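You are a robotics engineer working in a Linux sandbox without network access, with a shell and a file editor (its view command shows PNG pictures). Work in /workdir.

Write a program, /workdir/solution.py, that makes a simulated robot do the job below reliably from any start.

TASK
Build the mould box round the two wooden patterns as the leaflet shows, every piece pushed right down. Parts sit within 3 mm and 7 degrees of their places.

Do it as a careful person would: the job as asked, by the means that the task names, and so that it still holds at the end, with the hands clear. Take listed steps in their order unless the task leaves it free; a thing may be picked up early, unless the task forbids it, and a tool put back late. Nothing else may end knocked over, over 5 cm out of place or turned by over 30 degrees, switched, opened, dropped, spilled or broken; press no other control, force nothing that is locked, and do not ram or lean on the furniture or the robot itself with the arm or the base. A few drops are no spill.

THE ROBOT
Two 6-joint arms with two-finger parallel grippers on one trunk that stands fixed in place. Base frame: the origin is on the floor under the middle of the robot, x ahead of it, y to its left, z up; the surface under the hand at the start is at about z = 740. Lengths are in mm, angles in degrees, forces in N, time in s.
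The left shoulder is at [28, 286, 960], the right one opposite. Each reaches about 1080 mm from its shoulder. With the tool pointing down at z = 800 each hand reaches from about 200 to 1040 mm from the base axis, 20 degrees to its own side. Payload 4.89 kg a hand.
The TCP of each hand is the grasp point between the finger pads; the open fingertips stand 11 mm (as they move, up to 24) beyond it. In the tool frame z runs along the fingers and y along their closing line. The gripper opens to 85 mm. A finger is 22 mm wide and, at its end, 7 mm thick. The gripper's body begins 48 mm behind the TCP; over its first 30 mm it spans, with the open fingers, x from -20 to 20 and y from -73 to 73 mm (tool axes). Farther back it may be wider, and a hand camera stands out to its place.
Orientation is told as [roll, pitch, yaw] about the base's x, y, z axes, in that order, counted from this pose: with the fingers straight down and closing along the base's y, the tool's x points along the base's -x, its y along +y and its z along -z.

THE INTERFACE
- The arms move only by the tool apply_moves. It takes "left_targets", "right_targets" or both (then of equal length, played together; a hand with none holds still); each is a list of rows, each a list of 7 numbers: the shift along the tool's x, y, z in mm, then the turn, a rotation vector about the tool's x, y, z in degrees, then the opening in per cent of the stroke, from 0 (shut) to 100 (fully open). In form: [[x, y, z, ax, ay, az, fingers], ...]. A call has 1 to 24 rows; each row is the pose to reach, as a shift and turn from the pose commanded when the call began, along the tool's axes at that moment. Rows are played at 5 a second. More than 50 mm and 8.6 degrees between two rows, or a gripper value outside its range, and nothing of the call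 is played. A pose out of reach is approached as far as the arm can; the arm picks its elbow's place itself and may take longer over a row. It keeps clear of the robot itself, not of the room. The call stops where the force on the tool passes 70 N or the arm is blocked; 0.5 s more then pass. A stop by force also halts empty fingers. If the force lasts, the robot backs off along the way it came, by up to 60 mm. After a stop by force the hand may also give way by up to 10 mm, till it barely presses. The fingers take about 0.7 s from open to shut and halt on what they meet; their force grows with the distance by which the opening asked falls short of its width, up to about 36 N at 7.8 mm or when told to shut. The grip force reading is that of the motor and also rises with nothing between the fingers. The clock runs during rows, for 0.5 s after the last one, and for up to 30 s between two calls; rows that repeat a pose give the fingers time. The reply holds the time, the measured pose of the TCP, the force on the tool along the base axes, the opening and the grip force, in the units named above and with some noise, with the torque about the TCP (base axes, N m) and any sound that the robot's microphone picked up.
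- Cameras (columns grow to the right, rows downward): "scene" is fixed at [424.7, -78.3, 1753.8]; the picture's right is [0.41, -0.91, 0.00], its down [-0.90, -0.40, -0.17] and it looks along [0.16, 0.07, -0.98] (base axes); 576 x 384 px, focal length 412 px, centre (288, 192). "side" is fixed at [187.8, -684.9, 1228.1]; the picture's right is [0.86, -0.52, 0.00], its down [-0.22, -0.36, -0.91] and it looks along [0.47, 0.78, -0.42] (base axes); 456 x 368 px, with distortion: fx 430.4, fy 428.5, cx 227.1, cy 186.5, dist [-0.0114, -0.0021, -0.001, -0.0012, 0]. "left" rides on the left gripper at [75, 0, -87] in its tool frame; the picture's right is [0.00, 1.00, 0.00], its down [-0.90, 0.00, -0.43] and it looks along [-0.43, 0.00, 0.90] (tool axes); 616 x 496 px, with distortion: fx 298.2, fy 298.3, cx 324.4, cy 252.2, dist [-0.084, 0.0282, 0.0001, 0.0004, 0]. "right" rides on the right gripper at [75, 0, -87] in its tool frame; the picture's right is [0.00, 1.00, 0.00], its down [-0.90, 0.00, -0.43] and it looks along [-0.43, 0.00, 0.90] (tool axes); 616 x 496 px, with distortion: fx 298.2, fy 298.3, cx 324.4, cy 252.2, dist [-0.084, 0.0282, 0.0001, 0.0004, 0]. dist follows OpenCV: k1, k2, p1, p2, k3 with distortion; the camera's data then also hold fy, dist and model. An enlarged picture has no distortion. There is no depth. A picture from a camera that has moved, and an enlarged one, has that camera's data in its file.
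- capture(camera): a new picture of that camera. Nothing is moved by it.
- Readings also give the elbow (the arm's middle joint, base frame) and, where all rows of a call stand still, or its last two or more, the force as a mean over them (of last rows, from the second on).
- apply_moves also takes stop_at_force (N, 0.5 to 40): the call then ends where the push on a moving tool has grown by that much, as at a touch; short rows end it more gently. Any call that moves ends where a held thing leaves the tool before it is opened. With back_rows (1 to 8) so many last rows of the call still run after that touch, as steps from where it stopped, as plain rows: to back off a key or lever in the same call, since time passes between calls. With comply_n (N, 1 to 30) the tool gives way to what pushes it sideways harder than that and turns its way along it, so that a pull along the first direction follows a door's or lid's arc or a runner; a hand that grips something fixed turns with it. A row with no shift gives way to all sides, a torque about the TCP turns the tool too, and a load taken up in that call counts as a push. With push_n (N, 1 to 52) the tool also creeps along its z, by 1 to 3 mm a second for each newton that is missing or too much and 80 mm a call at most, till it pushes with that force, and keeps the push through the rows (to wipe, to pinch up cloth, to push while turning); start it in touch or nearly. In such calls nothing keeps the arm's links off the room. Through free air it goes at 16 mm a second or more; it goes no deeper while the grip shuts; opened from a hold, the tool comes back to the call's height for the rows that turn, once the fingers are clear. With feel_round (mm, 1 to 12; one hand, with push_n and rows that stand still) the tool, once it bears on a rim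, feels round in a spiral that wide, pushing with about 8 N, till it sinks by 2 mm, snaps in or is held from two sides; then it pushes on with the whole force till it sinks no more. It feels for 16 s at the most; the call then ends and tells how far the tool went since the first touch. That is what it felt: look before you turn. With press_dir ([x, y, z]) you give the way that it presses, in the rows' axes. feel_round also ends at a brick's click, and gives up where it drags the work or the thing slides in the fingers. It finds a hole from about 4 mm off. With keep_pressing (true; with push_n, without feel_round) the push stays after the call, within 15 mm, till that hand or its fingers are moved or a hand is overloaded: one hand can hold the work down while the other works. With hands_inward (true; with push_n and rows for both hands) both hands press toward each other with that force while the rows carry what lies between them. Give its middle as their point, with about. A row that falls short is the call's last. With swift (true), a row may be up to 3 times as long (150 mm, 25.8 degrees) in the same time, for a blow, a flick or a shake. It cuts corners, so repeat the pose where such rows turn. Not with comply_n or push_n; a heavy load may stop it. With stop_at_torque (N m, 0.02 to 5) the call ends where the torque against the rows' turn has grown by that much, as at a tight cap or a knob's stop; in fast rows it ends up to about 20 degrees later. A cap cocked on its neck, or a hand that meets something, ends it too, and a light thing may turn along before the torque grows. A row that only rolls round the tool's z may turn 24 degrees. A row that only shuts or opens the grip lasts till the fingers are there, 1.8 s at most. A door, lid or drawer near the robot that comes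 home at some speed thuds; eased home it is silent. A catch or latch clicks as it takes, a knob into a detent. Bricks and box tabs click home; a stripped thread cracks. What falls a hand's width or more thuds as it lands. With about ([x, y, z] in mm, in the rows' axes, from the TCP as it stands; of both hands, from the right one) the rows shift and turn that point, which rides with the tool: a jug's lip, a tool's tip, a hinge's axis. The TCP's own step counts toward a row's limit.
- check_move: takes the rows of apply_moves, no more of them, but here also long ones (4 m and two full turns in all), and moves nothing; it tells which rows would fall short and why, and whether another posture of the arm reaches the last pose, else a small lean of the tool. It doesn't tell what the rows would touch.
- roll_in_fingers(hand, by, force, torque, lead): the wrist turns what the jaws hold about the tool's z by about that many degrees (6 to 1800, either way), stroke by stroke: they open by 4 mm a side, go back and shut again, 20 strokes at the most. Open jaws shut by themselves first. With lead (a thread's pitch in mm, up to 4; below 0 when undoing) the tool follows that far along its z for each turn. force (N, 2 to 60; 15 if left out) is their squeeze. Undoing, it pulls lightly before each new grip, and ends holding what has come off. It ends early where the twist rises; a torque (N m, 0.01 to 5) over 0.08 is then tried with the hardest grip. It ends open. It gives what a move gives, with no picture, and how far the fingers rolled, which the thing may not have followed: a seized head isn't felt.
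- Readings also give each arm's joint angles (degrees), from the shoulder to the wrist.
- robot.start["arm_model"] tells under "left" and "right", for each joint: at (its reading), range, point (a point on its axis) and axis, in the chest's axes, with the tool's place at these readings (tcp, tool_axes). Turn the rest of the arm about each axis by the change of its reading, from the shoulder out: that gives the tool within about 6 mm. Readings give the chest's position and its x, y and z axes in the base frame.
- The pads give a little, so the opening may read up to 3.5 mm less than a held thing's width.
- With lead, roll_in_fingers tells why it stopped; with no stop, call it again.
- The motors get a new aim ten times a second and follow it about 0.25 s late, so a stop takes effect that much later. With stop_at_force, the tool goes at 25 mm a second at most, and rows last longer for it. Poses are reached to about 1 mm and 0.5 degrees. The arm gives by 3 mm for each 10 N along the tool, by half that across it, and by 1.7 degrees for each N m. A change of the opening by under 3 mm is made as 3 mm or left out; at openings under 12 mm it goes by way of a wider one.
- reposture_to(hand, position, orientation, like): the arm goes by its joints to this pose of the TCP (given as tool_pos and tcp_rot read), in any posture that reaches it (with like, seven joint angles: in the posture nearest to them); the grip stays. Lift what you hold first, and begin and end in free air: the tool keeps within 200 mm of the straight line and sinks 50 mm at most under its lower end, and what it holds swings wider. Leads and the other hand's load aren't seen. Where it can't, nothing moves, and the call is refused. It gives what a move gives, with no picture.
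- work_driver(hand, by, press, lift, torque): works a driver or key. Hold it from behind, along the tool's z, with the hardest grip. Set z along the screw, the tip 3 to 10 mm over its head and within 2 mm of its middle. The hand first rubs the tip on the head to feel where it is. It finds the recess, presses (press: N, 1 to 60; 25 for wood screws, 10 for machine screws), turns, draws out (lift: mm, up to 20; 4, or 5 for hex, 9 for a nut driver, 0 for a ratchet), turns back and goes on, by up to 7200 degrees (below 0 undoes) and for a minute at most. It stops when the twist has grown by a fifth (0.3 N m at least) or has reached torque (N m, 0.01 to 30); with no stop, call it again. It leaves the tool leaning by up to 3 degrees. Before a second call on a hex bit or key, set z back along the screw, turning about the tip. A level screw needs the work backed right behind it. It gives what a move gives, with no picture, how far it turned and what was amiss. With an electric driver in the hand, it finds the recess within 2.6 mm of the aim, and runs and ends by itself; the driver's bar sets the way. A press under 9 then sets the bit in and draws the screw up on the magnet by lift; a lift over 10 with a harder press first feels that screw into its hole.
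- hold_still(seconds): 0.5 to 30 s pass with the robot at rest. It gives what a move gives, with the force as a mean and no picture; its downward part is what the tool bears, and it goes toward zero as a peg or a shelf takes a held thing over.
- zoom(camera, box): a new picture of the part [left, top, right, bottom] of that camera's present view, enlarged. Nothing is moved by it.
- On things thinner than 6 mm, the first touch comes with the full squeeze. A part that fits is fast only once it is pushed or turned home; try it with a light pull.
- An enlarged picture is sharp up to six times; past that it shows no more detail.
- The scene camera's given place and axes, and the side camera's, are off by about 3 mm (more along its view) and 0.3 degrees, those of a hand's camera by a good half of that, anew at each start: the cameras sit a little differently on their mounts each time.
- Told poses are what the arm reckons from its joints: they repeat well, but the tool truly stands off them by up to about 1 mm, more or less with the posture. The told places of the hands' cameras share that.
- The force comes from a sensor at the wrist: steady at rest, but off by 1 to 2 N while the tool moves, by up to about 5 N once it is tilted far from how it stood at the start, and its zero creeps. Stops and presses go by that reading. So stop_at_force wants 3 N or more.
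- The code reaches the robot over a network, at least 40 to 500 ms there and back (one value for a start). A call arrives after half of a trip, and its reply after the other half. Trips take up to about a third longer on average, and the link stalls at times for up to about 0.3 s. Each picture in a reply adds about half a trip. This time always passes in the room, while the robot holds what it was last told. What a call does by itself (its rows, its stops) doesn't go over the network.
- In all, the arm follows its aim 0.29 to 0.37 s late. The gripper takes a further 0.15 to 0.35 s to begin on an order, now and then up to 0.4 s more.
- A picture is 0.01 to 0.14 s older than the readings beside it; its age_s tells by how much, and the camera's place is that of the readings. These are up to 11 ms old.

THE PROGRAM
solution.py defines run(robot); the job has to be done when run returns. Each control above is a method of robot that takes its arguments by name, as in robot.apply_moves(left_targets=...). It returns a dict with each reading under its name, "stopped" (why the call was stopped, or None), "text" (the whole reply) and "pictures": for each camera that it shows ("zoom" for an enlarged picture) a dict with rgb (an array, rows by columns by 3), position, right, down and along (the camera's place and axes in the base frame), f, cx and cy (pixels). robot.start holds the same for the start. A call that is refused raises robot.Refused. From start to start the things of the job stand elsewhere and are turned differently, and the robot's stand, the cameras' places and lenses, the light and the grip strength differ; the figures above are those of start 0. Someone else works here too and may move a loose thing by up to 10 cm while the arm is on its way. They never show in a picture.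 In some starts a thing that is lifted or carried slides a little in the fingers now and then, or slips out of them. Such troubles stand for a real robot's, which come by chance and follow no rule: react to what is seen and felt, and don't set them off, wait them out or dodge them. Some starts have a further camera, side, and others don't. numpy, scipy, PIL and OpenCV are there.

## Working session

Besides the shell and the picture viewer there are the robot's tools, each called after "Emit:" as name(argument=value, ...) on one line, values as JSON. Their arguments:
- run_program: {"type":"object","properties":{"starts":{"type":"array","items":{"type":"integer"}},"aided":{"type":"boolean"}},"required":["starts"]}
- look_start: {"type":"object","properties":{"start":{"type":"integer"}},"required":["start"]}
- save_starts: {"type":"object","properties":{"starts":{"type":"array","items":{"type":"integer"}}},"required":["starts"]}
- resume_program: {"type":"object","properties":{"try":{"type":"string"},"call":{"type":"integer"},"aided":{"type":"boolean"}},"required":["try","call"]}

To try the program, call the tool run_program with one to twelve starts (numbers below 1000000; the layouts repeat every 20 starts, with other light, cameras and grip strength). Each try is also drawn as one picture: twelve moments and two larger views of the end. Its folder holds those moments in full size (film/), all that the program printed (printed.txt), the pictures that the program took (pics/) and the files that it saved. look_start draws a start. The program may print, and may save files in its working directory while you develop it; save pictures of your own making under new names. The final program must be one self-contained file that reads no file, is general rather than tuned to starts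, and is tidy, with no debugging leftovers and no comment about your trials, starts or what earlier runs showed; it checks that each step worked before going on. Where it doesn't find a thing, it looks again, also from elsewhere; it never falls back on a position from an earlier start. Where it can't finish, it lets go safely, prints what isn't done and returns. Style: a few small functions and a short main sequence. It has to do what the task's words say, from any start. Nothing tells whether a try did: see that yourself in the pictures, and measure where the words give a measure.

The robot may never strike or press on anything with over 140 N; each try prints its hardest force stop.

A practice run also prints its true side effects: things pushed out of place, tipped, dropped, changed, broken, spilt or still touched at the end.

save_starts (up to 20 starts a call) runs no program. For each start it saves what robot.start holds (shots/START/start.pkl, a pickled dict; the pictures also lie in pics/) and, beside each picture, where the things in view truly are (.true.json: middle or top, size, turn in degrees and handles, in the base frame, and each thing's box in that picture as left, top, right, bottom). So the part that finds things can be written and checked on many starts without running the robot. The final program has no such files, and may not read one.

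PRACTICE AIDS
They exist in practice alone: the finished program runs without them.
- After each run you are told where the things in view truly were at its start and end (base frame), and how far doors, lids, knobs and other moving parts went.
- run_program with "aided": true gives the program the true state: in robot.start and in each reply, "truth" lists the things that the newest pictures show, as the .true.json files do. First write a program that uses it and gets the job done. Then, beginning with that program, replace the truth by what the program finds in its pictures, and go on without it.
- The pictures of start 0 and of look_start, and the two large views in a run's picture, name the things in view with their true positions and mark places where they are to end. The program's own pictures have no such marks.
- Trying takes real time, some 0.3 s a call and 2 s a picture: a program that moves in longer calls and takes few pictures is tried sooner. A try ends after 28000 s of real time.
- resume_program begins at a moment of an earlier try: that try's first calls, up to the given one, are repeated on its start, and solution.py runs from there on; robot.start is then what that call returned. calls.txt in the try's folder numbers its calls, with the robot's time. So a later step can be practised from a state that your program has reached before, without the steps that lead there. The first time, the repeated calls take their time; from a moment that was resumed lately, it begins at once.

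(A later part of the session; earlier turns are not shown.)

```bash
cd /workdir && sed -n 1,420p dev/main.py
```

```text
# ---------------------------------------------------------------- the robot

DOWN = pose(turn=(0, 180, 0))       # the tool with its fingers straight down


class Trouble(Exception):
    """A step did not work."""


def backed(tool, distance):
    return tool @ flat(z=-distance)


class Camera:
    def __init__(self, robot, name):
        picture = robot.start['pictures'][name]
        self.robot, self.name, self.error = robot, name, Link(np.eye(4))
        self.whole = View(picture, table=table_colour(picture))

    def look(self, point=None, width=None):
        """A view so wide about a point, or else of all that the camera sees."""
        middle = half = self.whole.size / 2
        if width:
            depth = transform(np.linalg.inv(self.whole.pose), point)[2]
            half = half * np.clip(width / depth * self.whole.f / self.whole.size[0], 1 / 6, 1)
            middle = self.whole.project(point).clip(half, self.whole.size - half)
        reply = self.robot.zoom(camera=self.name, box=np.r_[middle - half, middle + half].tolist())
        return View(reply['pictures']['zoom'], self.error, table=self.whole.table)


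class Arm:
    def __init__(self, robot, side):
        self.robot, self.side, self.sign = robot, side, 1 if side == 'left' else -1
        self.tool, self.camera = Link(None), Camera(robot, side)
        self.note(robot.start)
        self.camera.whole.links = [self.tool, Link(np.linalg.inv(self.tool.matrix) @ self.camera.whole.pose)]
        self.aim, self.opening, self.held, self.width = self.tool.matrix, 100, None, 0

    def note(self, reply):
        position, angles, self.force, self.gap = (
            reply[f'{self.side}_{name}'] for name in ('tool_pos', 'tcp_rot', 'wrist_force', 'finger_gap'))
        self.tool.matrix = pose(position, Rotation.from_euler('xyz', angles, True).as_rotvec(True)) @ DOWN

    def bodies(self, tool=None, gap=None):
        """The hand and what it holds, as they are or with the tool at another pose."""
        hand = Body('hand', self.tool if tool is None else tool, shape=gripper_shape(round(gap or self.gap)))
        if not self.held:
            return [hand]
        return [hand, self.held if tool is None else Body(self.held.kind, tool, self.held.links[1])]

    def lifted(self, tool, floor):
        """A pose raised till the hand and what it holds are above a height."""
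        return shifted(tool, z=max(0, floor - min(body.corners[:, 2].min() for body in self.bodies(tool))))

    def coordinates(self, tool):
        """The tool's position, its lean about x and y, and its twist from the middle of the wrist's range."""
        lean = unit(np.cross(tool[:3, 2], (0, 0, 1))) * np.degrees(np.arccos(min(1, -tool[2, 2])))
        twist = heading(pose(turn=-lean) @ tool @ DOWN) + 25 * self.sign
        return np.r_[tool[:3, 3], lean[:2], (twist + 180) % 360 - 180]

    def route(self, *goals, stride=None):
        """The poses from the present aim through the goals, a row apart."""
        stops, stride = [self.coordinates(tool) for tool in (self.aim, *goals)], stride or (25 if self.held else 45)
        poses = []
        for a, b in zip(stops, stops[1:]):
            count = int(max(np.linalg.norm(b[:3] - a[:3]) / stride, np.linalg.norm(b[3:] - a[3:]) / 7)) + 1
            poses += [pose(row[:3], (*row[3:5], 0)) @ flat(yaw=row[5] - 25 * self.sign) @ DOWN
                      for row in np.linspace(a, b, count + 1)[1:]]
        return poses

    def rows(self, poses):
        return {f'{self.side}_targets': [[*between(self.aim, tool).tolist(), self.opening] for tool in poses]}

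    def reaches(self, *goals):
        poses = self.route(*goals, stride=200)
        return 'every row is in reach' in self.robot.check_move(**self.rows(poses[::-len(poses) // 24][::-1]))['text']

    def play(self, poses, **ways):
        """Goes through the poses. Tells whether it came to their end."""
        for first in range(0, len(poses), 24):
            reply = self.robot.apply_moves(**self.rows(poses[first:first + 24]), **ways)
            self.note(reply)
            self.aim = self.tool.matrix if reply['stopped'] else poses[first:first + 24][-1]
            if reply['stopped']:
                return False
        if np.linalg.norm(self.force) < 3:      # in free air, the readings show how far the aim has drifted
            self.aim = self.aim @ pose(*between(self.aim, self.tool.matrix).reshape(2, 3) / 2)
        return True

    def move(self, *goals, **ways):
        """Goes through free air to the last goal."""
        for stops in (goals, goals[-1:]):
            if not self.play(self.route(*stops) + [goals[-1]], **ways):
                self.check_hold()
                raise Trouble(f'the {self.side} hand was stopped on its way')
            if np.linalg.norm(between(goals[-1], self.tool.matrix)) < 2.5:
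                return
            self.aim = self.tool.matrix
        raise Trouble(f'the {self.side} hand fell short')

    def push(self, distance, force):
        """Goes straight down so far, or till it bears with that force."""
        self.play(self.route(shifted(self.aim, z=-distance), stride=3), stop_at_force=force)

    def set_gap(self, gap):
        self.opening = min(100, gap / 0.85)
        self.play([self.aim] * 2)

    def check_hold(self):
        if self.held and abs(self.gap - self.width) > 3:
            kind, self.held = self.held.kind, None
            raise Trouble(f'the {kind} is not in the fingers')

    def let_go(self):
        self.held = None
        self.set_gap(self.gap + 6.5)
        self.move(backed(self.aim, 45), stop_at_force=20)


# ---------------------------------------------------------------- the job

# How far the fingertips reach down over a part, its width between them, the turn after which it is
# the same again, and how far it goes down into its seat. Then, for a part on its side: the place
# in it for the fingertips, their turn, and the width between them.
Part = namedtuple('Part', 'grip width turn lead side_place side_turn side_width')
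PARTS = {'bottle': Part(15, 13.5, 30, 10, (0, -9, 14), 90, 31.5),
         'skittle': Part(15, 20.8, 30, 10, (0, -9, 16), 90, 33),
         'long wall': Part(25, 6, 180, 8, (36, -2, 39), 0, 78),
         'cross wall': Part(16.5, 6, 180, 70, (34, -2, 35), 0, 70),
         'bar': Part(10, 16, 180, 10, (34, -5.5, 11), 0, 22),
         'lock': Part(8.5, 24, 90, 12, (0, -8, -1), 90, 24)}
Grip = namedtuple('Grip', 'tool width')     # the tool's pose in the part's frame

# The leaflet's steps: each part with its seat in the base's frame.
STEPS = [('bottle', flat(-30, 0, 26, 90)), ('skittle', flat(30, 0, 26, 90)),
         *[('long wall', flat(0, y, 18)) for y in (33, -33)],
         *[('cross wall', flat(x, 0, 26, 90)) for x in (0, -60, 60)],
         ('bar', flat(0, 0, 86)),
         *[('lock', flat(x, y, 84, 90)) for x, y in grid((-60, 60), (33, -33))]]

# How far things may be off in shift and turn: a hand's camera, a seated part, a held part, any part.
CAMERA_SLACK, SEAT_SLACK = (1.2, 1.2, 2, 0.2, 0.2, 0.2), (0.3, 0.3, 0.3, 0.3, 0.1, 0.2)
HOLD_SLACK, LOOSE = (20, 0.4, 20, 0.3, 20, 0.3), (5, 5, 5, 2, 2, 2)

LOW, HIGH = TABLE + 140, TABLE + 300        # heights that clear the box, and the leaflet


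class Bench:
    """The robot, and what it knows of the things on the table."""

    def __init__(self, robot):
        self.arms, self.scene = [Arm(robot, 'left'), Arm(robot, 'right')], Camera(robot, 'scene')
        self.leaflet, self.backdrop, self.box = [], [], []      # the box is the base and the parts on it
        self.source, self.troubles = None, []

    @property
    def known(self):
        return self.leaflet + self.box + [body for arm in self.arms for body in arm.bodies()]

    def other(self, arm):
        return self.arms[arm is self.arms[0]]


def travel(bench, arm, goal):
    """Takes a hand to a pose, over the things on the table and, if need be, over the leaflet."""
    for floor in (LOW, HIGH):
        way = arm.lifted(arm.aim, floor), arm.lifted(goal, floor)
        if bench.leaflet and clearance(bench.leaflet, [b for tool in arm.route(*way) for b in arm.bodies(tool)]) > 15:
            break
    arm.move(*way)
    if way[1][2, 3] > goal[2, 3]:
        arm.move(goal, stop_at_force=10)


def ranked(bench, arm, tools, gap=None, others=()):
    """Yields the numbers of the poses that a hand can take: first those clear, upright and little twisted."""
    costs = {}
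    for number, tool in enumerate(tools):
        (*lean, twist), bodies = arm.coordinates(tool)[3:], arm.bodies(tool, gap)
        if abs(twist) < 140 and bodies[0].corners[:, 2].min() > TABLE and clearance(bodies, bench.backdrop) > 5:
            room = clearance(bodies[:1], others)
            if room > 0:
                costs[number] = abs(twist) / 50 + np.hypot(*lean) / 3 - min(room, 8)
    for number in sorted(costs, key=costs.get):
        if arm.reaches(arm.lifted(tools[number], LOW), tools[number]):
            yield number


def visit(bench, arm, tools):
    """Takes a hand to the first of these poses that it can reach. Tells whether there was one."""
    for tool in tools:
        if clearance(arm.bodies(tool), bench.backdrop) > 15 and arm.reaches(tool):
            travel(bench, arm, tool)
            return True
    return False


def park(bench, *arms):
    for arm in arms or bench.arms:
        goal = flat(450, 600 * arm.sign, HIGH + 30) @ DOWN
        if np.linalg.norm(between(arm.aim, goal)) > 5:
            arm.move(arm.lifted(arm.aim, LOW))
            arm.opening = 0 if arm.held else 100
            travel(bench, arm, goal)


def look_down(bench, place, height):
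    """Brings a hand's camera over a place. Gives that arm, or None if neither reaches there."""
    park(bench)
    tools = [flat(*place[:2], height, yaw) @ flat(x) @ DOWN for x, yaw in product((-20, 40, -80), (0, 45, -45))]
    arms = sorted(bench.arms, key=lambda arm: -arm.sign * place[1])
    return next((arm for arm in arms if not arm.held and visit(bench, arm, tools)), None)


def post_watcher(bench, watcher, seat):
    """Sets a hand's camera to watch a seat from its own side, askew to the box's walls."""
    base, liked = bench.box[0].pose, (75, 35)[len(bench.troubles) % 2]
    yaws = sorted(-watcher.sign * np.arange(25, 100, 5),
                  key=lambda yaw: abs((yaw - heading(base)) % 90 - 45) + abs(abs(yaw) - liked) / 4)
    tools = [flat(*(base @ seat)[:3, 3], yaw) @ pose(turn=(0, -20, 0)) @ flat(-163, 0, 320) @ DOWN for yaw in yaws]
    watcher.opening = 100
    if not visit(bench, watcher, tools):
        raise Trouble('there is no place to watch from')


# ---------------------------------------------------------------- finding and measuring

def overviews(bench):
    """Yields views of the table: the scene camera's, then the hands' from several places."""
    park(bench)
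    yield bench.scene.look()
    for place in grid((420, 680), (300, -300, 0)):
        arm = look_down(bench, place, HIGH + 80)
        if arm:
            yield arm.camera.look()


def find_clear(views, kind, known, least, fallen=False):
    """The first thing of a kind that one of the views shows clearly, or None."""
    return next((body for view in views for body in islice(find(view, kind, known, fallen), 3)
                 if support([view], [body], known) > least), None)


def survey(bench):
    """Finds the leaflet, which the hands must keep off, and the base."""
    leaflet = find_clear(overviews(bench), 'leaflet', [], 0.6)
    if not leaflet:
        raise Trouble('the leaflet was not found')
    bench.leaflet, bench.backdrop = [leaflet], [leaflet, Body('room wall', leaflet.pose)]
    base = find_clear(overviews(bench), 'base', bench.leaflet, 0.6)
    if not base:
        raise Trouble('the base was not found')
    bench.box = [Body('base', flat(*base.pose[:2, 3], TABLE, heading(base.pose) % 180 - 180))]


def track_box(bench, views):
    """Sets the box where one of the views shows it, also if it was moved."""
    link, last = bench.box[0].links[0], bench.box[0].pose
    for view in views:
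        for guess in chain([last], (body.pose for body in find(view, 'base', bench.leaflet))):
            link.matrix = guess @ flat(yaw=180 * (guess[:3, 0] @ last[:3, 0] < 0))
            if settle([view], bench.box, link, ON_TABLE, NEARBY, bench.known) > 0.55:
                return
        link.matrix = last
    raise Trouble('the box is not to be seen')


def locate(bench, kind):
    """Finds a loose part and makes sure of it from close by. Gives the arm over it, the part and the view."""
    fallen = kind in bench.troubles
    for overview in overviews(bench):
        known = bench.known
        hints = sorted(islice(find(overview, kind, known, fallen), 4), key=lambda b: -support([overview], [b], known))
        for hint in hints:
            arm = look_down(bench, hint.pose[:3, 3], LOW + 70)
            view = arm and arm.camera.look(hint.corners.mean(0), 330)
            part = view and find_clear([view], kind, bench.known, 0.65, fallen)
            if part:
                return arm, part, view
    raise Trouble(f'no {kind} was found')


def neighbours(bench, view, part):
    """What else a view shows near a part."""
    found = []
    for kind in ('long wall', 'cross wall', 'cross wall', 'bar', 'lock', 'lock', 'long rack', 'cross rack'):
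        found += filter(None, [find_clear([view], kind, [*bench.known, part, *found], 0.6)])
    return found


def measure(bench, arm, part, seat, slack):
    """Measures the box and a part in both hands' pictures. Gives how far the part is from its seat."""
    base, known = bench.box[0], [*bench.known, part]
    ends = (base.pose @ seat)[:3, 3], part.corners.mean(0)
    own, side = views = [hand.camera.look(np.mean(ends, axis=0), 220 + 1.3 * (ends[1] - ends[0])[2])
                         for hand in (arm, bench.other(arm))]
    track_box(bench, [side])
    settle([own], bench.box, arm.camera.error, 3 * np.array(CAMERA_SLACK), NEARBY, known)
    free = {base.links[0]: ON_TABLE, **{view.links[1]: CAMERA_SLACK for view in views},
            **{body.links[1]: SEAT_SLACK for body in bench.box[1:]}}
    fit(views, bench.box, free, (2, 1), known)
    top = part.shape.size[2]
    slides = [pose((0, 0, top + z), (0, pitch, 0)) @ flat(z=-top)
              for pitch, z in product((0, 8, -8, 16, -16), (0, -6, 6, -12, -18))]
    if settle(views, [part], part.links[1], slack, slides, known) < 0.55:
        raise Trouble(f'the {part.kind} is not where it should be')
    fit(views, [*bench.box, part], {**free, part.links[1]: slack}, (1.5, 1, 0.7, 0.5), known)
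    offsets = part.corners - transform(base.pose @ seat, part.shape.corners)
    return max(abs(offsets[:, 2]).max(), np.linalg.norm(offsets.mean(0)))


# ---------------------------------------------------------------- handling

def grips(part):
    """The ways to hold a part from the side that is up: its top, its flank or its foot."""
    form, up = PARTS[part.kind], part.pose[2, 2]
    (x, y, z), width = form.side_place, form.side_width if abs(up) < 0.6 else form.width
    if up >= 0.6:
        places = [flat(z=part.shape.size[2] - form.grip, yaw=yaw) for yaw in range(0, 360, form.turn)]
    else:
        face = (pose((0, y, z), (-90, 0, 0)) @ flat(yaw=form.side_turn) if up > -0.6
                else pose((0, 0, form.grip), (180, 0, 0)))
        places = [flat(along) @ face @ flat(yaw=yaw) for along, yaw in product({x, -x}, (0, 180))]
    return [Grip(place @ pose(turn=(0, lean, 0)) @ flat(z=fingertips(width)) @ DOWN, width)
            for place, lean in product(places, (0, 12, -12, 24, -24))]


def take(bench, arm, part, ways, others):
    """Closes a hand on a part in the best of these ways, after a last look from close by."""
    gap = min(85, ways[0].width + 12)
    number = next(ranked(bench, arm, [part.pose @ grip.tool for grip in ways], gap, others), None)
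    if number is None:
        raise Trouble(f'the {part.kind} is out of reach')
    grip, arm.opening = ways[number], gap / 0.85
    travel(bench, arm, backed(part.pose @ grip.tool, 50))
    view, link = arm.camera.look(part.corners.mean(0), part.shape.size[0] + 120), part.links[0]
    link.rest = link.matrix
    if settle([view], [part], link, (20, 20, 2, 0.2, 0.2, 2), NEARBY, others, (3, 2, 1.5, 1, 0.7)) < 0.6:
        raise Trouble(f'the {part.kind} is no longer there')
    if abs(link.matrix[2, 3] - TABLE) < 5 and link.matrix[2, 2] > 0.999:
        link.matrix = flat(*link.matrix[:2, 3], TABLE, heading(link.matrix))
    arm.move(backed(part.pose @ grip.tool, 28), stop_at_force=8)
    arm.move(part.pose @ grip.tool, stop_at_force=8)
    arm.set_gap(0)
    hold = np.linalg.inv(grip.tool)
    if hold[2, 2] < -0.6:       # of the poses in which the part is the same, the one along the fingers
        hold = hold @ flat(yaw=heading(grip.tool @ DOWN))
    arm.held, arm.width = Body(part.kind, arm.tool, hold), grip.width
    arm.check_hold()


def pick(bench, kind):
    """Takes a loose part of this kind and lifts it. Gives the arm that holds it."""
    arm, part, view = locate(bench, kind)
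    take(bench, arm, part, grips(part), bench.box + neighbours(bench, view, part))
    bench.source = part
    arm.move(shifted(arm.aim, z=20), stop_at_force=25)
    arm.move(arm.lifted(arm.aim, LOW))
    arm.check_hold()
    return arm


def hand_over(bench, giver):
    """Shows a part that was taken up lying to the other hand, which takes it by its top. Gives that arm."""
    taker, kind, hold = bench.other(giver), giver.held.kind, giver.held.links[1].matrix
    ways = [grip for grip in grips(Body(kind, np.eye(4)))
            if clearance(taker.bodies(hold @ grip.tool, grip.width + 12), giver.bodies(np.eye(4))[:1]) > 2]
    offers = []
    for grip, yaw in product(ways, (0, 30, -30, 60, -60)):
        axis = (hold @ grip.tool)[:3, 2]
        turn = Rotation.align_vectors([(0, giver.sign, 0), (0, 0, -1)], unit(axis + [(0, 0, -1), (1e-3, 0, 1)]))[0]
        tool = flat(430, 0, LOW + 40, yaw) @ pose(turn=turn.as_rotvec(degrees=True))
        offers.append((shifted(giver.lifted(tool, LOW), z=20), grip))
    for number in ranked(bench, giver, [tool for tool, _ in offers]):
        tool, grip = offers[number]
        if any(True for _ in ranked(bench, taker, [tool @ hold @ grip.tool], grip.width + 12)):
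            travel(bench, giver, tool)
            travel(bench, taker, backed(giver.held.pose @ grip.tool, 110))
            take(bench, taker, Body(kind, giver.held.pose), [grip], giver.bodies()[:1])
            giver.let_go()
            park(bench, giver)
            return taker
    raise Trouble(f'the {kind} cannot be turned upright')


def home(bench, arm, seat, above=0):
    """The tool's pose at which the held part is so far above its seat."""
    return shifted(bench.box[0].pose @ seat @ np.linalg.inv(arm.held.links[1].matrix), z=above)


def turned_seats(arm, seat):
    """The poses of a seat that are the same for the held part and leave room for the fingers."""
    return [seat @ flat(yaw=yaw) for yaw in range(0, 360, 30 if PARTS[arm.held.kind].turn == 30 else 180)]


def fetch(bench, kind, seat):
    """Brings a part to just above its seat. Gives the arm that holds it."""
    arm = next((arm for arm in bench.arms if arm.held), None) or pick(bench, kind)
    if arm.held.links[1].matrix[2, 2] > -0.6:
        arm = hand_over(bench, arm)
    seats, lead = turned_seats(arm, seat), PARTS[kind].lead
    number = next(ranked(bench, arm, [home(bench, arm, way) for way in seats]), None)
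    if number is None:
        raise Trouble(f'the seat of the {kind} is out of reach')
    travel(bench, arm, arm.lifted(home(bench, arm, seats[number], lead + 30), LOW))
    post_watcher(bench, bench.other(arm), seat)
    arm.check_hold()
    measure(bench, arm, arm.held, seat, HOLD_SLACK)
    travel(bench, arm, home(bench, arm, seats[number], lead + 5))
    return arm


def regrip(bench, kind, seat):
    """If a part stands in its seat, whole or part way, takes hold of it there. Gives that arm."""
    part = Body(kind, bench.box[0].pose @ seat)
    arm = None if any(arm.held for arm in bench.arms) else look_down(bench, part.pose[:3, 3], LOW + 70)
    if not arm:
        return None
```

```bash
cd /workdir && sed -n '421,$p' dev/main.py; cat dev/hooks.py dev/dbg.py build.sh
```

```text
    view = arm.camera.look(part.pose[:3, 3], 330)
    track_box(bench, [view])
    part = Body(kind, bench.box[0].pose @ seat)
    heights = [flat(z=z) for z in range(0, PARTS[kind].lead + 4, 4)]
    if settle([view], [part], part.links[0], LOOSE, heights, bench.known, (3, 2, 1.5, 1)) < 0.7:
        return None
    take(bench, arm, part, grips(part), bench.box)
    post_watcher(bench, bench.other(arm), seat)
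    return arm


def insert(arm, goal, force):
    """Lowers the held part into its seat, feeling for the opening if it meets the rim, and pushes it home."""
    def height():
        return arm.tool.matrix[2, 3] - goal[2, 3]

    rim = min(PARTS[arm.held.kind].lead, 35) - 2.5      # cross walls catch half way down
    arm.play(arm.route(shifted(goal, z=height() - 1)), stop_at_force=20)
    for _ in range(3):
        arm.push(height() + 4, 12)
        arm.check_hold()
        if height() < rim:
            return arm.push(height() + force / 2, force)
        arm.play([arm.aim], push_n=25, feel_round=3, press_dir=(-arm.aim[2, :3]).tolist())
    raise Trouble(f'the {arm.held.kind} does not go in')


def push_home(bench, arm, seat):
    """Seats the held part, lets go of it, and checks that it stays."""
    kind, base = arm.held.kind, bench.box[0]
    seat = min(turned_seats(arm, seat), key=lambda way: np.linalg.norm(between(base.pose @ way, arm.held.pose)))
    measure(bench, arm, arm.held, seat, HOLD_SLACK)
    for force in (28, 34, 40):
        insert(arm, home(bench, arm, seat), force)
        arm.check_hold()
        if measure(bench, arm, arm.held, seat, HOLD_SLACK) < 1.3:
            break
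    arm.let_go()
    part = Body(kind, base.links[0], seat)
    if measure(bench, arm, part, seat, LOOSE) > 2.5:
        raise Trouble(f'the {kind} is not right down')
    bench.box.append(part)


def put_back(bench, arm):
    """Sets the held part down where it was taken from."""
    hold = arm.held.links[1].matrix
    source = bench.source.pose
    if hold[2, 2] < -0.6:
        source = source if source[2, 2] > 0.6 else bench.source.links[0].matrix
    tools = [source @ flat(yaw=yaw) @ np.linalg.inv(hold) for yaw in range(0, 360, PARTS[arm.held.kind].turn)]
    goal = min(tools, key=lambda tool: np.linalg.norm(arm.coordinates(tool)[3:]))
    travel(bench, arm, shifted(goal, z=40))
    arm.push(45, 8)
    arm.let_go()


def withdraw(bench, keep_hold):
    """Takes the hands away after a step that did not work."""
    for arm in sorted(bench.arms, key=lambda arm: bool(arm.held)):
        if arm.held and abs(arm.gap - arm.width) <= 3:
            arm.move(arm.lifted(arm.aim, LOW), stop_at_force=35)
            if not keep_hold:
                put_back(bench, arm)
        elif arm.opening < 100:
            arm.let_go()
        park(bench, arm)


def add(bench, kind, seat):
    """One step of the leaflet, begun again if something goes wrong."""
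    for attempt in range(6):
        try:
            if attempt:
                withdraw(bench, keep_hold=attempt % 2)
                track_box(bench, overviews(bench))
            return push_home(bench, attempt and regrip(bench, kind, seat) or fetch(bench, kind, seat), seat)
        except Trouble as trouble:
            print(f'Trying again, as {trouble}.')
            bench.troubles.append(kind)
    raise Trouble(f'the {kind} could not be put in')


def run(robot):
    bench = Bench(robot)
    try:
        survey(bench)
        for kind, seat in STEPS:
            add(bench, kind, seat)
    except (Trouble, robot.Refused) as trouble:
        print(f'Stopped, as {trouble}. Not built in:', ', '.join(kind for kind, _ in STEPS[len(bench.box[1:]):]))
    try:
        withdraw(bench, keep_hold=False)
    except (Trouble, robot.Refused) as trouble:
        print(f'The hands are not clear, as {trouble}.')


# ================= development hooks (not part of the final program)
import time as _time, pickle as _pickle, traceback as _tb
_LOG = open('log.txt', 'w'); _N = [0]; _T0 = _time.time(); _CALLS = [0]
np.set_printoptions(precision=2, suppress=True, linewidth=200)
def log(*a):
    print(f'[{_CALLS[0]} {_time.time()-_T0:.0f}s]', *a, file=_LOG, flush=True)
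def xyzr(m):
    return np.r_[m[:3, 3], Rotation.from_matrix(m[:3, :3]).as_euler('xyz', degrees=True)]
def shot(tag, views, bodies, blockers=()):
    _N[0] += 1
    cv2.imwrite(f'dbg_{_N[0]:03d}_{tag.replace(" ","")}.jpg', np.hstack([overlay(v, bodies, blockers) for v in views]))
    return _N[0]
class _Spy:
    def __init__(s, r): s.r = r; s.start = r.start; s.Refused = r.Refused; s.last = None
    def __getattr__(s, name):
        f = getattr(s.r, name)
        def call(**k):
            _CALLS[0] += 1; r = f(**k); s.last = r
            if name == 'apply_moves':
                h = 'left' if 'left_targets' in k else 'right'
                ex = {a: b for a, b in k.items() if 'targets' not in a and a != 'press_dir'}
                odd = {a: b for a, b in r.items() if a not in s.start and a not in ('pictures',) and 'mean force' not in a and 'allow a turn' not in a}
                log('   ', h[0], len(k[h + '_targets']), ex or '', r[h + '_tool_pos'], r[h + '_tcp_rot'], 'F', r[h + '_wrist_force'], 'T', r[h + '_ft_torque'], 'gap', r[h + '_finger_gap'], 'STOP ' + r['stopped'].replace('the force on the tool changed by as much as was asked', 'force').split(';')[0][11:] if r['stopped'] else '', {a: b for a, b in odd.items() if 'stopped' not in a} or '')
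            elif name == 'check_move' and 'every row' not in r['text']: log('    check', r['text'][:60], r['text'].split('(')[-1][:60])
            return r
        return call
def _wrap(name, after=None, before=None):
    f = globals()[name]
    def g(*a, **k):
        if before: before(*a, **k)
        try: r = f(*a, **k)
        except Trouble as t:
            if getattr(t, 'seen', 0) == 0: log('TROUBLE in', name, t); t.seen = 1
            raise
        if after: after(r, *a, **k)
        return r
    globals()[name] = g
_find = find
def find(view, kind, known, fallen=False):
    for b in _find(view, kind, known, fallen):
        s = support([view], [b], known); n = shot('find_' + kind, [view], [b], known) if kind == _KIND[0] or kind in ('base', 'leaflet') else ''
        log('  found', kind, xyzr(b.pose), f'support {s:.2f}', n); yield b
_KIND = ['']
def _b_add(bench, kind, seat): _KIND[0] = kind; log('=== PICK', kind, seat[:3, 3])
_wrap('add', before=_b_add)
_VIEWS = []
_look = Camera.look
def _l(s, *a): v = _look(s, *a); _VIEWS.append(v); del _VIEWS[:-2]; return v
Camera.look = _l
_measure = measure
def measure(bench, arm, part, seat, slack):
    r = None
    try: r = _measure(bench, arm, part, seat, slack); return r
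    finally:
        bl = [a.bodies()[0] for a in bench.arms]; B = [*bench.box, part]; V = list(_VIEWS)
        log('  measure', shot('measure_' + part.kind, V, B, bl), 'off', r and round(r, 2), 'base', xyzr(bench.box[0].pose), 'hold', between(part.links[1].rest, part.links[1].matrix),
            'part-seat', between(bench.box[0].pose @ seat, part.pose), 'cams', *[xyzr(v.links[1].matrix)[:3] for v in V],
            'support', np.array([support([v], b, B + bl) for v in V for b in (bench.box, [part])]))
_take = take
def take(bench, arm, part, ways, others):
    log('  take', arm.side, xyzr(part.pose), [b.kind for b in others if b not in bench.box])
    try: _take(bench, arm, part, ways, others)
    finally: log('  took', shot('take_' + part.kind, _VIEWS[-1:], [part], others), xyzr(part.pose), 'support', round(support(_VIEWS[-1:], [part], others), 2), 'tool', arm.coordinates(arm.aim))
for _n in 'pick hand_over fetch regrip push_home put_back withdraw track_box'.split():
    _wrap(_n, before=(lambda n: lambda *a, **k: n != 'track_box' and log('--', n, 'NOTE' * (n in ('hand_over', 'put_back'))))(_n))
_wrap('insert', before=lambda arm, home, *a: log('  insert home', xyzr(home @ DOWN)))
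_run = run
def run(robot):
    try: _run(_Spy(robot))
    except Trouble as t: log('GAVE UP', t); print('GAVE UP', t)
    except Exception: log(_tb.format_exc()); print(_tb.format_exc()[-400:])
    log('end')
def overlay(view, bodies, blockers=(), k=1):
    m=cv2.resize(cv2.cvtColor(np.clip(255*((view.image-2).clip(0)/255)**.75,0,255).astype('u1'),cv2.COLOR_RGB2BGR),None,fx=k,fy=k,interpolation=cv2.INTER_CUBIC)
    for b in bodies:
        p,a=outline(view,b,[*bodies,*blockers])
        if not len(p): continue
        off,noise,found=edge_offsets(view,p,a,1.0); ok=found&(abs(off)<3*noise)
        for (u,v),g in zip(view.project(p),ok):
            cv2.circle(m,(int(((u+.5)*k-.5)*16),int(((v+.5)*k-.5)*16)),14,(0,255,0) if g else (0,0,255),-1,cv2.LINE_AA,4)
    return m
#!/bin/bash
# build.sh [extra files]: development build with hooks; build.sh final: the clean program
cd /workdir
if [ "$1" = final ]; then cat dev/vision.py dev/main.py > solution.py; else cat dev/vision.py dev/main.py dev/dbg.py dev/hooks.py "$@" > solution.py; fi
python3 -c "import solution" && wc -l solution.py; rm -f log.txt
```

```bash
cd /workdir && grep -n "" runs/020_start18/log.txt | sed -n '95,190p' | cut -c1-220; cat dev/mont.py 2>/dev/null || cat mont.py
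```

```text
95:[90 100s]     l 2 {'stop_at_force': 8} [560.7, 203.9, 822.6] [0.1, -0.3, -90.8] F [0.2, 0.3, 1.1] T [-0.04, 0.04, 0.01] gap 17.6  
96:[91 101s]     l 2  [560.5, 203.9, 822.6] [0.0, -0.3, -90.4] F [-0.5, -0.1, 1.2] T [0.02, 0.05, -0.01] gap 6.1  
97:[91 101s]   took 24 [560.5  203.71 746.     0.     0.    89.44] support 1.0 tool [560.55 203.85 822.68  -0.23  -0.02 -65.54]
98:[92 103s]     l 2 {'stop_at_force': 25} [560.8, 203.7, 842.8] [0.1, -0.3, -90.3] F [0.3, 0.6, -1.0] T [-0.08, 0.04, 0.01] gap 6.1  
99:[93 105s]     l 6  [560.0, 203.0, 957.1] [0.0, -0.3, -90.4] F [0.0, 0.1, -1.0] T [-0.02, 0.02, 0.01] gap 6.1  
100:[95 108s]     l 15  [517.9, 22.1, 956.5] [0.0, -0.1, -1.8] F [0.6, 0.5, -0.8] T [-0.07, 0.09, 0.01] gap 6.1  
101:[97 111s]     r 13  [331.6, -163.7, 1002.1] [0.1, -20.0, 45.1] F [1.2, 1.2, -0.9] T [-0.12, 0.15, -0.03] gap 85.1  
102:[99 113s]   measure 25 off 122.92 base [517.02 -10.46 739.65  -0.01  -0.04  -1.4 ] hold [-0.34 -0.09  0.78  0.03  0.2   0.42] part-seat [ -0.03  -0.53 122.72   0.04   0.14   0.02] cams [ 0.63  1.55 -0.78] [ 1.04 -0.4
103:[100 114s]     l 3  [517.4, 22.7, 955.7] [0.0, -0.1, -1.8] F [0.7, 0.2, -0.3] T [-0.03, 0.09, 0.01] gap 6.1  
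104:[101 119s]     l 6 {'stop_at_force': 10} [517.6, 22.7, 846.5] [0.1, -0.5, -1.8] F [0.3, -0.1, -0.2] T [0.02, 0.04, 0.02] gap 6.1  
105:[101 119s] -- push_home 
106:[103 120s]   measure 26 off 13.07 base [516.88 -10.94 740.    -0.04   0.04  -1.34] hold [ 0.48  0.02  0.85  0.08  0.12 -0.07] part-seat [ 1.06  0.77 12.47  0.22 -0.43 -0.53] cams [0.52 1.12 0.35] [ 0.3  -1.14 -1.71] 
107:[103 120s]   insert home [517.08  22.22 834.04  -0.13  -0.07  -1.27]
108:[104 122s]     l 1 {'stop_at_force': 20} [516.9, 22.4, 845.4] [0.0, 0.0, -1.3] F [0.7, 0.6, -0.1] T [-0.08, 0.09, 0.01] gap 6.1  
109:[105 124s]     l 6 {'stop_at_force': 12} [517.6, 22.0, 834.7] [0.0, -0.2, -1.3] F [0.1, 0.3, 0.4] T [-0.08, -0.1, 0.04] gap 6.1 STOP row 6 (left hand): force 
110:[106 127s]     l 5 {'stop_at_force': 28} [517.6, 22.0, 834.6] [0.0, -0.2, -1.3] F [-0.1, 0.1, 1.1] T [-0.09, -0.17, 0.02] gap 6.1 STOP row 5 (left hand): force 
111:[108 129s]   measure 27 off 0.51 base [516.79 -10.95 740.01  -0.03   0.04  -1.33] hold [-0.02  0.    0.61  0.03  0.09 -0.08] part-seat [ 0.28 -0.05  0.31  0.06 -0.14 -0.05] cams [0.78 1.04 0.48] [ 0.18 -1.13 -1.89] s
112:[109 131s]     l 2  [517.3, 22.9, 834.5] [0.0, -0.2, -1.3] F [0.9, 0.4, 0.6] T [-0.05, 0.12, 0.01] gap 12.8  
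113:[110 132s]     l 2 {'stop_at_force': 20} [517.2, 22.6, 879.2] [0.0, -0.2, -1.3] F [0.2, 0.5, 0.0] T [-0.06, 0.03, 0.01] gap 12.8  
114:[112 134s]   measure 28 off 0.43 base [516.91 -10.77 739.95  -0.02   0.03  -1.35] hold [ 0.15 -0.04  0.29  0.1  -0.1   0.  ] part-seat [ 0.15 -0.04  0.29  0.1  -0.1   0.  ] cams [0.55 1.08 0.31] [ 0.36 -0.93 -1.73] s
115:[112 134s] === PICK long wall [  0. -33.  18.]
116:[112 134s] -- fetch 
117:[112 134s] -- pick 
118:[113 135s]     l 2  [517.4, 22.8, 904.0] [0.0, -0.2, -1.3] F [0.7, 0.7, -0.5] T [-0.11, 0.08, 0.0] gap 12.8  
119:[114 137s]     l 16  [449.9, 599.5, 1070.6] [0.2, 0.2, 0.0] F [0.3, 0.1, 0.3] T [-0.02, 0.04, 0.0] gap 85.1  
120:[115 137s]     r 2  [331.9, -163.8, 1002.1] [0.2, -20.0, 45.1] F [1.2, 1.0, -1.0] T [-0.1, 0.13, -0.03] gap 85.1  
121:[116 139s]     r 13  [450.1, -600.4, 1069.4] [0.0, 0.0, 0.0] F [0.1, 0.5, 0.0] T [-0.06, 0.01, -0.01] gap 85.1  
122:[117 140s]   found long wall [611.95 211.7  746.4    0.02  -0.06  89.76] support 0.85 29
123:[117 140s]   found long wall [ 928.28 -463.21  746.07   -0.      0.     88.94] support 0.93 30
124:[117 140s]   found long wall [295.85 -44.55 746.12   0.03  -0.01  81.98] support 0.80 31
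125:[117 140s]   found long wall [524.61  30.46 746.35   0.02  -0.02  -1.04] support 0.86 32
126:[119 143s]     l 15  [505.2, 29.8, 950.7] [0.1, 0.1, 0.0] F [0.2, 0.4, 0.5] T [-0.06, 0.02, 0.0] gap 85.1  
127:[120 143s]   found long wall [614.27 237.08 745.19  -0.12   0.    84.69] support 0.74 33
128:[120 144s]   found lock [ 494.09 -155.94  739.65    0.      0.04   79.33] support 0.97 
129:[120 144s]   take left [614.27 237.08 745.19  -0.12   0.    84.69] ['lock']
130:[122 146s]     l 16  [614.1, 237.6, 891.3] [0.3, -0.2, -95.3] F [0.2, -0.1, 0.0] T [0.01, 0.03, 0.02] gap 17.9  
131:[123 147s]     l 2 {'stop_at_force': 10} [614.1, 237.5, 872.3] [0.4, -0.2, -95.2] F [0.4, -0.1, 0.7] T [0.02, 0.05, 0.01] gap 17.9  
132:[124 148s]   took 34 [610.   232.35 743.26   0.31   0.12  85.78] support 0.54 tool [614.05 237.3  872.2   -0.12  -0.25 -70.26]
133:[124 148s] TROUBLE in pick the long wall is no longer there
134:[124 148s] -- withdraw 
135:[125 149s]     l 2  [614.1, 237.5, 872.3] [-0.1, -0.3, -95.2] F [0.3, 0.2, 0.6] T [-0.02, 0.04, 0.01] gap 25.0  
136:[126 150s]     l 2 {'stop_at_force': 20} [614.0, 236.8, 916.8] [-0.1, -0.3, -95.2] F [0.5, 0.2, -0.4] T [-0.03, 0.07, 0.0] gap 25.0  
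137:[127 151s]     l 2  [614.0, 236.8, 916.7] [-0.1, -0.3, -95.2] F [0.3, 0.1, -0.3] T [-0.02, 0.05, 0.0] gap 25.0  
138:[128 153s]     l 16  [449.7, 599.1, 1071.3] [0.4, -0.3, -0.1] F [0.3, -0.2, 0.4] T [0.04, 0.03, 0.02] gap 85.1  
139:[129 154s] -- regrip 
140:[131 156s]     r 15  [499.2, -37.1, 949.9] [-0.1, -0.2, 0.0] F [0.0, -0.4, -0.1] T [0.05, -0.02, -0.02] gap 85.1  
141:[132 157s] -- fetch 
142:[132 157s] -- pick 
143:[133 157s]     r 2  [499.6, -37.3, 949.9] [0.0, -0.2, 0.0] F [0.2, -0.3, -0.3] T [0.03, 0.02, -0.01] gap 85.1  
144:[134 159s]     r 15  [450.9, -600.0, 1069.5] [0.0, 0.2, 0.1] F [0.0, 0.4, 0.3] T [-0.06, 0.0, -0.01] gap 85.1  
145:[135 163s]   found long wall [611.89 211.61 746.46   0.02  -0.07  89.79] support 0.85 35
146:[135 163s]   found long wall [ 929.63 -392.58  746.03   -0.      0.     89.08] support 0.87 36
147:[135 163s]   found long wall [298.29 -33.86 745.96  -0.05   0.    80.23] support 0.68 37
148:[135 163s]   found long wall [524.51  30.31 746.34   0.03  -0.01  -1.24] support 0.90 38
149:[137 167s]     l 15  [504.3, 30.0, 950.3] [0.2, -0.2, -0.1] F [0.2, 0.6, 0.4] T [-0.09, 0.02, 0.0] gap 85.1  
150:[138 168s]   found long wall [616.9  263.44 743.11  89.97   0.01  88.91] support 0.73 39
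151:[138 169s]   found lock [ 494.15 -155.7   739.68    0.01    0.02   79.01] support 1.00 
152:[138 169s]   take left [616.9  263.44 743.11  89.97   0.01  88.91] ['lock']
153:[140 171s]     l 16  [654.7, 227.4, 890.2] [0.0, 0.0, -91.1] F [0.0, 0.0, 0.2] T [0.01, 0.01, 0.02] gap 85.1  
154:[141 173s]     l 3 {'stop_at_force': 10} [655.2, 227.1, 833.2] [-0.3, 0.1, -91.1] F [0.9, 0.4, 3.7] T [-0.06, 0.24, -0.01] gap 86.4 STOP row 2 (left hand): force 
155:[141 173s]   took 40 [616.9  263.44 743.11  89.97   0.01  88.91] support 0.45 tool [655.2  227.1  833.2    0.11   0.3  -66.1 ]
156:[141 173s] TROUBLE in pick the left hand was stopped on its way
157:[141 173s] -- withdraw 
158:[142 175s]     l 3  [654.9, 227.0, 890.2] [0.0, 0.1, -91.1] F [0.3, 0.2, -0.2] T [-0.02, 0.05, 0.0] gap 85.1  
159:[143 177s]     l 16  [448.7, 599.7, 1068.9] [-0.3, -0.1, 0.2] F [0.0, -0.1, 0.4] T [0.02, 0.0, 0.01] gap 85.1  
160:[144 177s] -- regrip 
161:[146 179s]     r 15  [499.2, -37.1, 949.2] [0.0, 0.1, 0.1] F [-0.5, -0.6, -0.1] T [0.07, -0.08, -0.01] gap 85.1  
162:[147 180s] -- fetch 
163:[147 180s] -- pick 
164:[148 181s]     r 2  [499.5, -37.3, 949.2] [0.0, 0.1, 0.1] F [-0.6, -0.6, 0.0] T [0.08, -0.09, -0.01] gap 85.1  
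165:[149 182s]     r 15  [449.3, -600.3, 1070.7] [0.0, 0.2, 0.1] F [-0.3, 0.2, -0.4] T [-0.03, -0.03, 0.0] gap 85.1  
166:[150 186s]   found long wall [611.33 211.53 746.35  -0.03  -0.05  89.79] support 0.85 41
167:[150 186s]   found long wall [ 929.64 -393.35  745.98    0.     -0.     89.09] support 0.93 42
168:[150 186s]   found long wall [295.57 -46.39 746.18   0.01   0.05  82.01] support 0.76 43
169:[150 186s]   found long wall [524.55  30.11 746.39   0.03  -0.02  -1.27] support 0.86 44
170:[152 189s]     l 15  [503.7, 30.1, 949.0] [-0.1, 0.0, 0.1] F [0.4, 0.6, 0.9] T [-0.08, 0.06, 0.01] gap 85.1  
171:[153 191s]   found long wall [616.44 263.25 742.79  90.    -0.01  89.52] support 0.73 45
172:[153 191s]   found lock [ 494.19 -155.84  739.63   -0.      0.04   79.37] support 0.97 
173:[153 191s]   take left [616.44 263.25 742.79  90.    -0.01  89.52] ['lock']
174:[155 194s]     l 15  [655.6, 227.2, 890.3] [-0.1, 0.1, -90.5] F [0.3, 0.3, 0.6] T [-0.03, 0.04, 0.01] gap 85.1  
175:[156 196s]     l 3 {'stop_at_force': 10} [656.1, 227.1, 833.2] [-0.5, 0.0, -90.4] F [0.2, -0.1, 3.3] T [0.02, 0.13, -0.01] gap 86.1 STOP row 2 (left hand): force 
176:[156 196s]   took 46 [616.44 263.25 742.79  90.    -0.01  89.52] support 0.41 tool [656.1 227.1 833.2   0.    0.5 -65.4]
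177:[156 196s] TROUBLE in pick the left hand was stopped on its way
178:[156 196s] -- withdraw 
179:[157 197s]     l 3  [654.6, 226.9, 890.4] [0.0, 0.1, -90.4] F [0.4, 0.2, -0.4] T [-0.02, 0.05, 0.0] gap 85.1  
180:[158 199s]     l 15  [449.3, 600.0, 1068.4] [-0.1, -0.6, -0.1] F [0.4, 0.0, -0.1] T [0.0, 0.05, 0.02] gap 85.1  
181:[159 200s] -- regrip 
182:[161 201s]     r 15  [498.1, -37.3, 949.6] [0.0, 0.1, 0.1] F [-0.5, -0.4, 0.5] T [0.06, -0.08, -0.01] gap 85.1  
183:[162 202s] -- fetch 
184:[162 202s] -- pick 
185:[163 203s]     r 2  [498.3, -37.5, 949.6] [0.0, 0.1, 0.1] F [-0.6, -0.8, 0.0] T [0.11, -0.08, -0.01] gap 85.1  
186:[164 205s]     r 15  [449.6, -600.4, 1069.8] [0.0, 0.2, 0.1] F [-0.4, 0.0, 0.1] T [0.0, -0.06, -0.02] gap 85.1  
187:[165 208s]   found long wall [611.31 211.55 746.32  -0.02  -0.05  89.79] support 0.84 47
188:[165 209s]   found long wall [ 929.77 -394.26  745.98   -0.     -0.     89.13] support 0.85 48
189:[165 209s]   found long wall [307.51 -35.6  746.13   0.13  -0.03  82.05] support 0.68 49
190:[165 209s]   found long wall [524.48  30.08 746.4    0.03  -0.01  -1.18] support 0.88 50
import cv2,sys,numpy as np,glob
def mont(files,out,cols=3,w=None):
    m=[cv2.imread(x) if isinstance(x,str) else x for x in files]
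    if w: m=[cv2.resize(a,(w,int(a.shape[0]*w/a.shape[1])),interpolation=cv2.INTER_AREA) for a in m]
    H=max(a.shape[0] for a in m);W=max(a.shape[1] for a in m)
    rows=-(-len(m)//cols); o=np.zeros((rows*H,cols*W,3),np.uint8)
    for i,a in enumerate(m):
        o[i//cols*H:i//cols*H+a.shape[0],i%cols*W:i%cols*W+a.shape[1]]=a
        if isinstance(files[i],str): cv2.putText(o,files[i].split('/')[-1][:-4],(i%cols*W+4,i//cols*H+14),0,.45,(0,255,255),1)
    cv2.imwrite(out,o)
if __name__=='__main__':
    mont(sys.argv[4:],sys.argv[1],int(sys.argv[2]),int(sys.argv[3]) or None)
```

View /workdir/runs/020_start18/film.png

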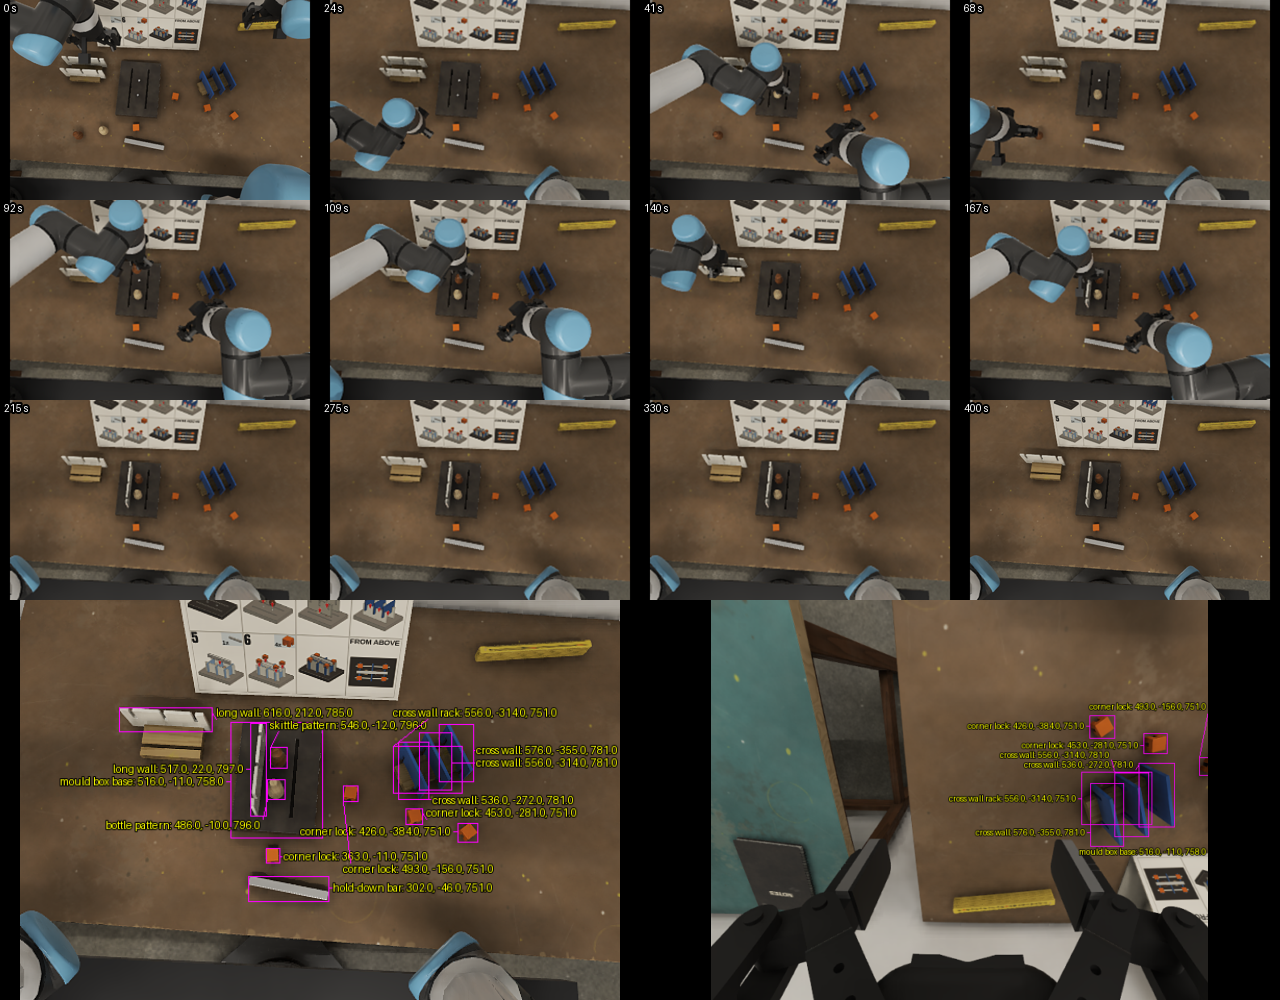

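```bash
cd /workdir && R=runs/020_start18; python3 mont.py /tmp/m.jpg 3 560 $R/dbg_029* $R/dbg_030* $R/dbg_032* $R/dbg_033* $R/dbg_034* $R/dbg_039* $R/dbg_022* $R/dbg_023* $R/dbg_064*; grep -n "" $R/log.txt | sed -n '80,95p' | cut -c1-200
```

```text
80:[77 86s]     l 2  [547.6, -13.0, 903.2] [0.3, 0.0, -31.4] F [0.2, 0.2, 0.1] T [-0.01, 0.02, 0.01] gap 27.5  
81:[78 88s]     l 17  [449.2, 599.0, 1072.0] [0.1, 0.1, 0.0] F [0.4, -0.1, 0.0] T [0.03, 0.07, 0.0] gap 85.1  
82:[79 88s]     r 2  [360.9, -196.6, 1010.8] [0.1, -19.8, 44.9] F [0.6, 0.7, -1.0] T [-0.06, 0.06, -0.03] gap 85.1  
83:[80 89s]     r 12  [450.2, -600.1, 1069.7] [0.2, 0.0, 0.0] F [0.4, 0.6, 0.1] T [-0.1, 0.08, -0.02] gap 85.1  
84:[81 91s]   found long wall [563.49 211.59 746.33   0.1   -0.06  89.77] support 0.81 18
85:[81 91s]   found long wall [611.76 211.94 746.09   0.03  -0.04  89.72] support 0.81 19
86:[81 91s]   found long wall [ 929.68 -395.05  745.98   -0.     -0.     89.1 ] support 0.87 20
87:[81 91s]   found long wall [295.82 -45.43 745.89   0.02  -0.02  81.97] support 0.72 21
88:[83 93s]     l 12  [591.2, 212.1, 949.8] [0.2, 0.2, 0.0] F [0.1, 0.6, -0.2] T [-0.08, 0.02, 0.02] gap 85.1  
89:[84 94s]   found long wall [561.25 204.99 746.06  -0.13   0.01  89.46] support 0.90 22
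90:[84 94s]   found long wall [609.24 204.54 746.08  -0.17  -0.    89.46] support 0.92 23
91:[84 95s]   take left [561.25 204.99 746.06  -0.13   0.01  89.46] ['long wall']
92:[86 97s]     l 15  [561.3, 205.2, 891.1] [0.0, 0.2, -90.4] F [0.5, 0.3, 0.8] T [-0.04, 0.08, 0.03] gap 17.6  
93:[87 98s]     l 2 {'stop_at_force': 10} [561.3, 205.1, 873.4] [0.0, 0.2, -90.3] F [0.3, -0.1, 0.8] T [0.02, 0.03, 0.02] gap 17.6  
94:[89 99s]     l 2 {'stop_at_force': 8} [560.8, 203.7, 851.1] [0.1, -0.3, -90.8] F [0.2, 0.3, 0.7] T [-0.04, 0.03, 0.01] gap 17.6  
95:[90 100s]     l 2 {'stop_at_force': 8} [560.7, 203.9, 822.6] [0.1, -0.3, -90.8] F [0.2, 0.3, 1.1] T [-0.04, 0.04, 0.01] gap 17.6  
```

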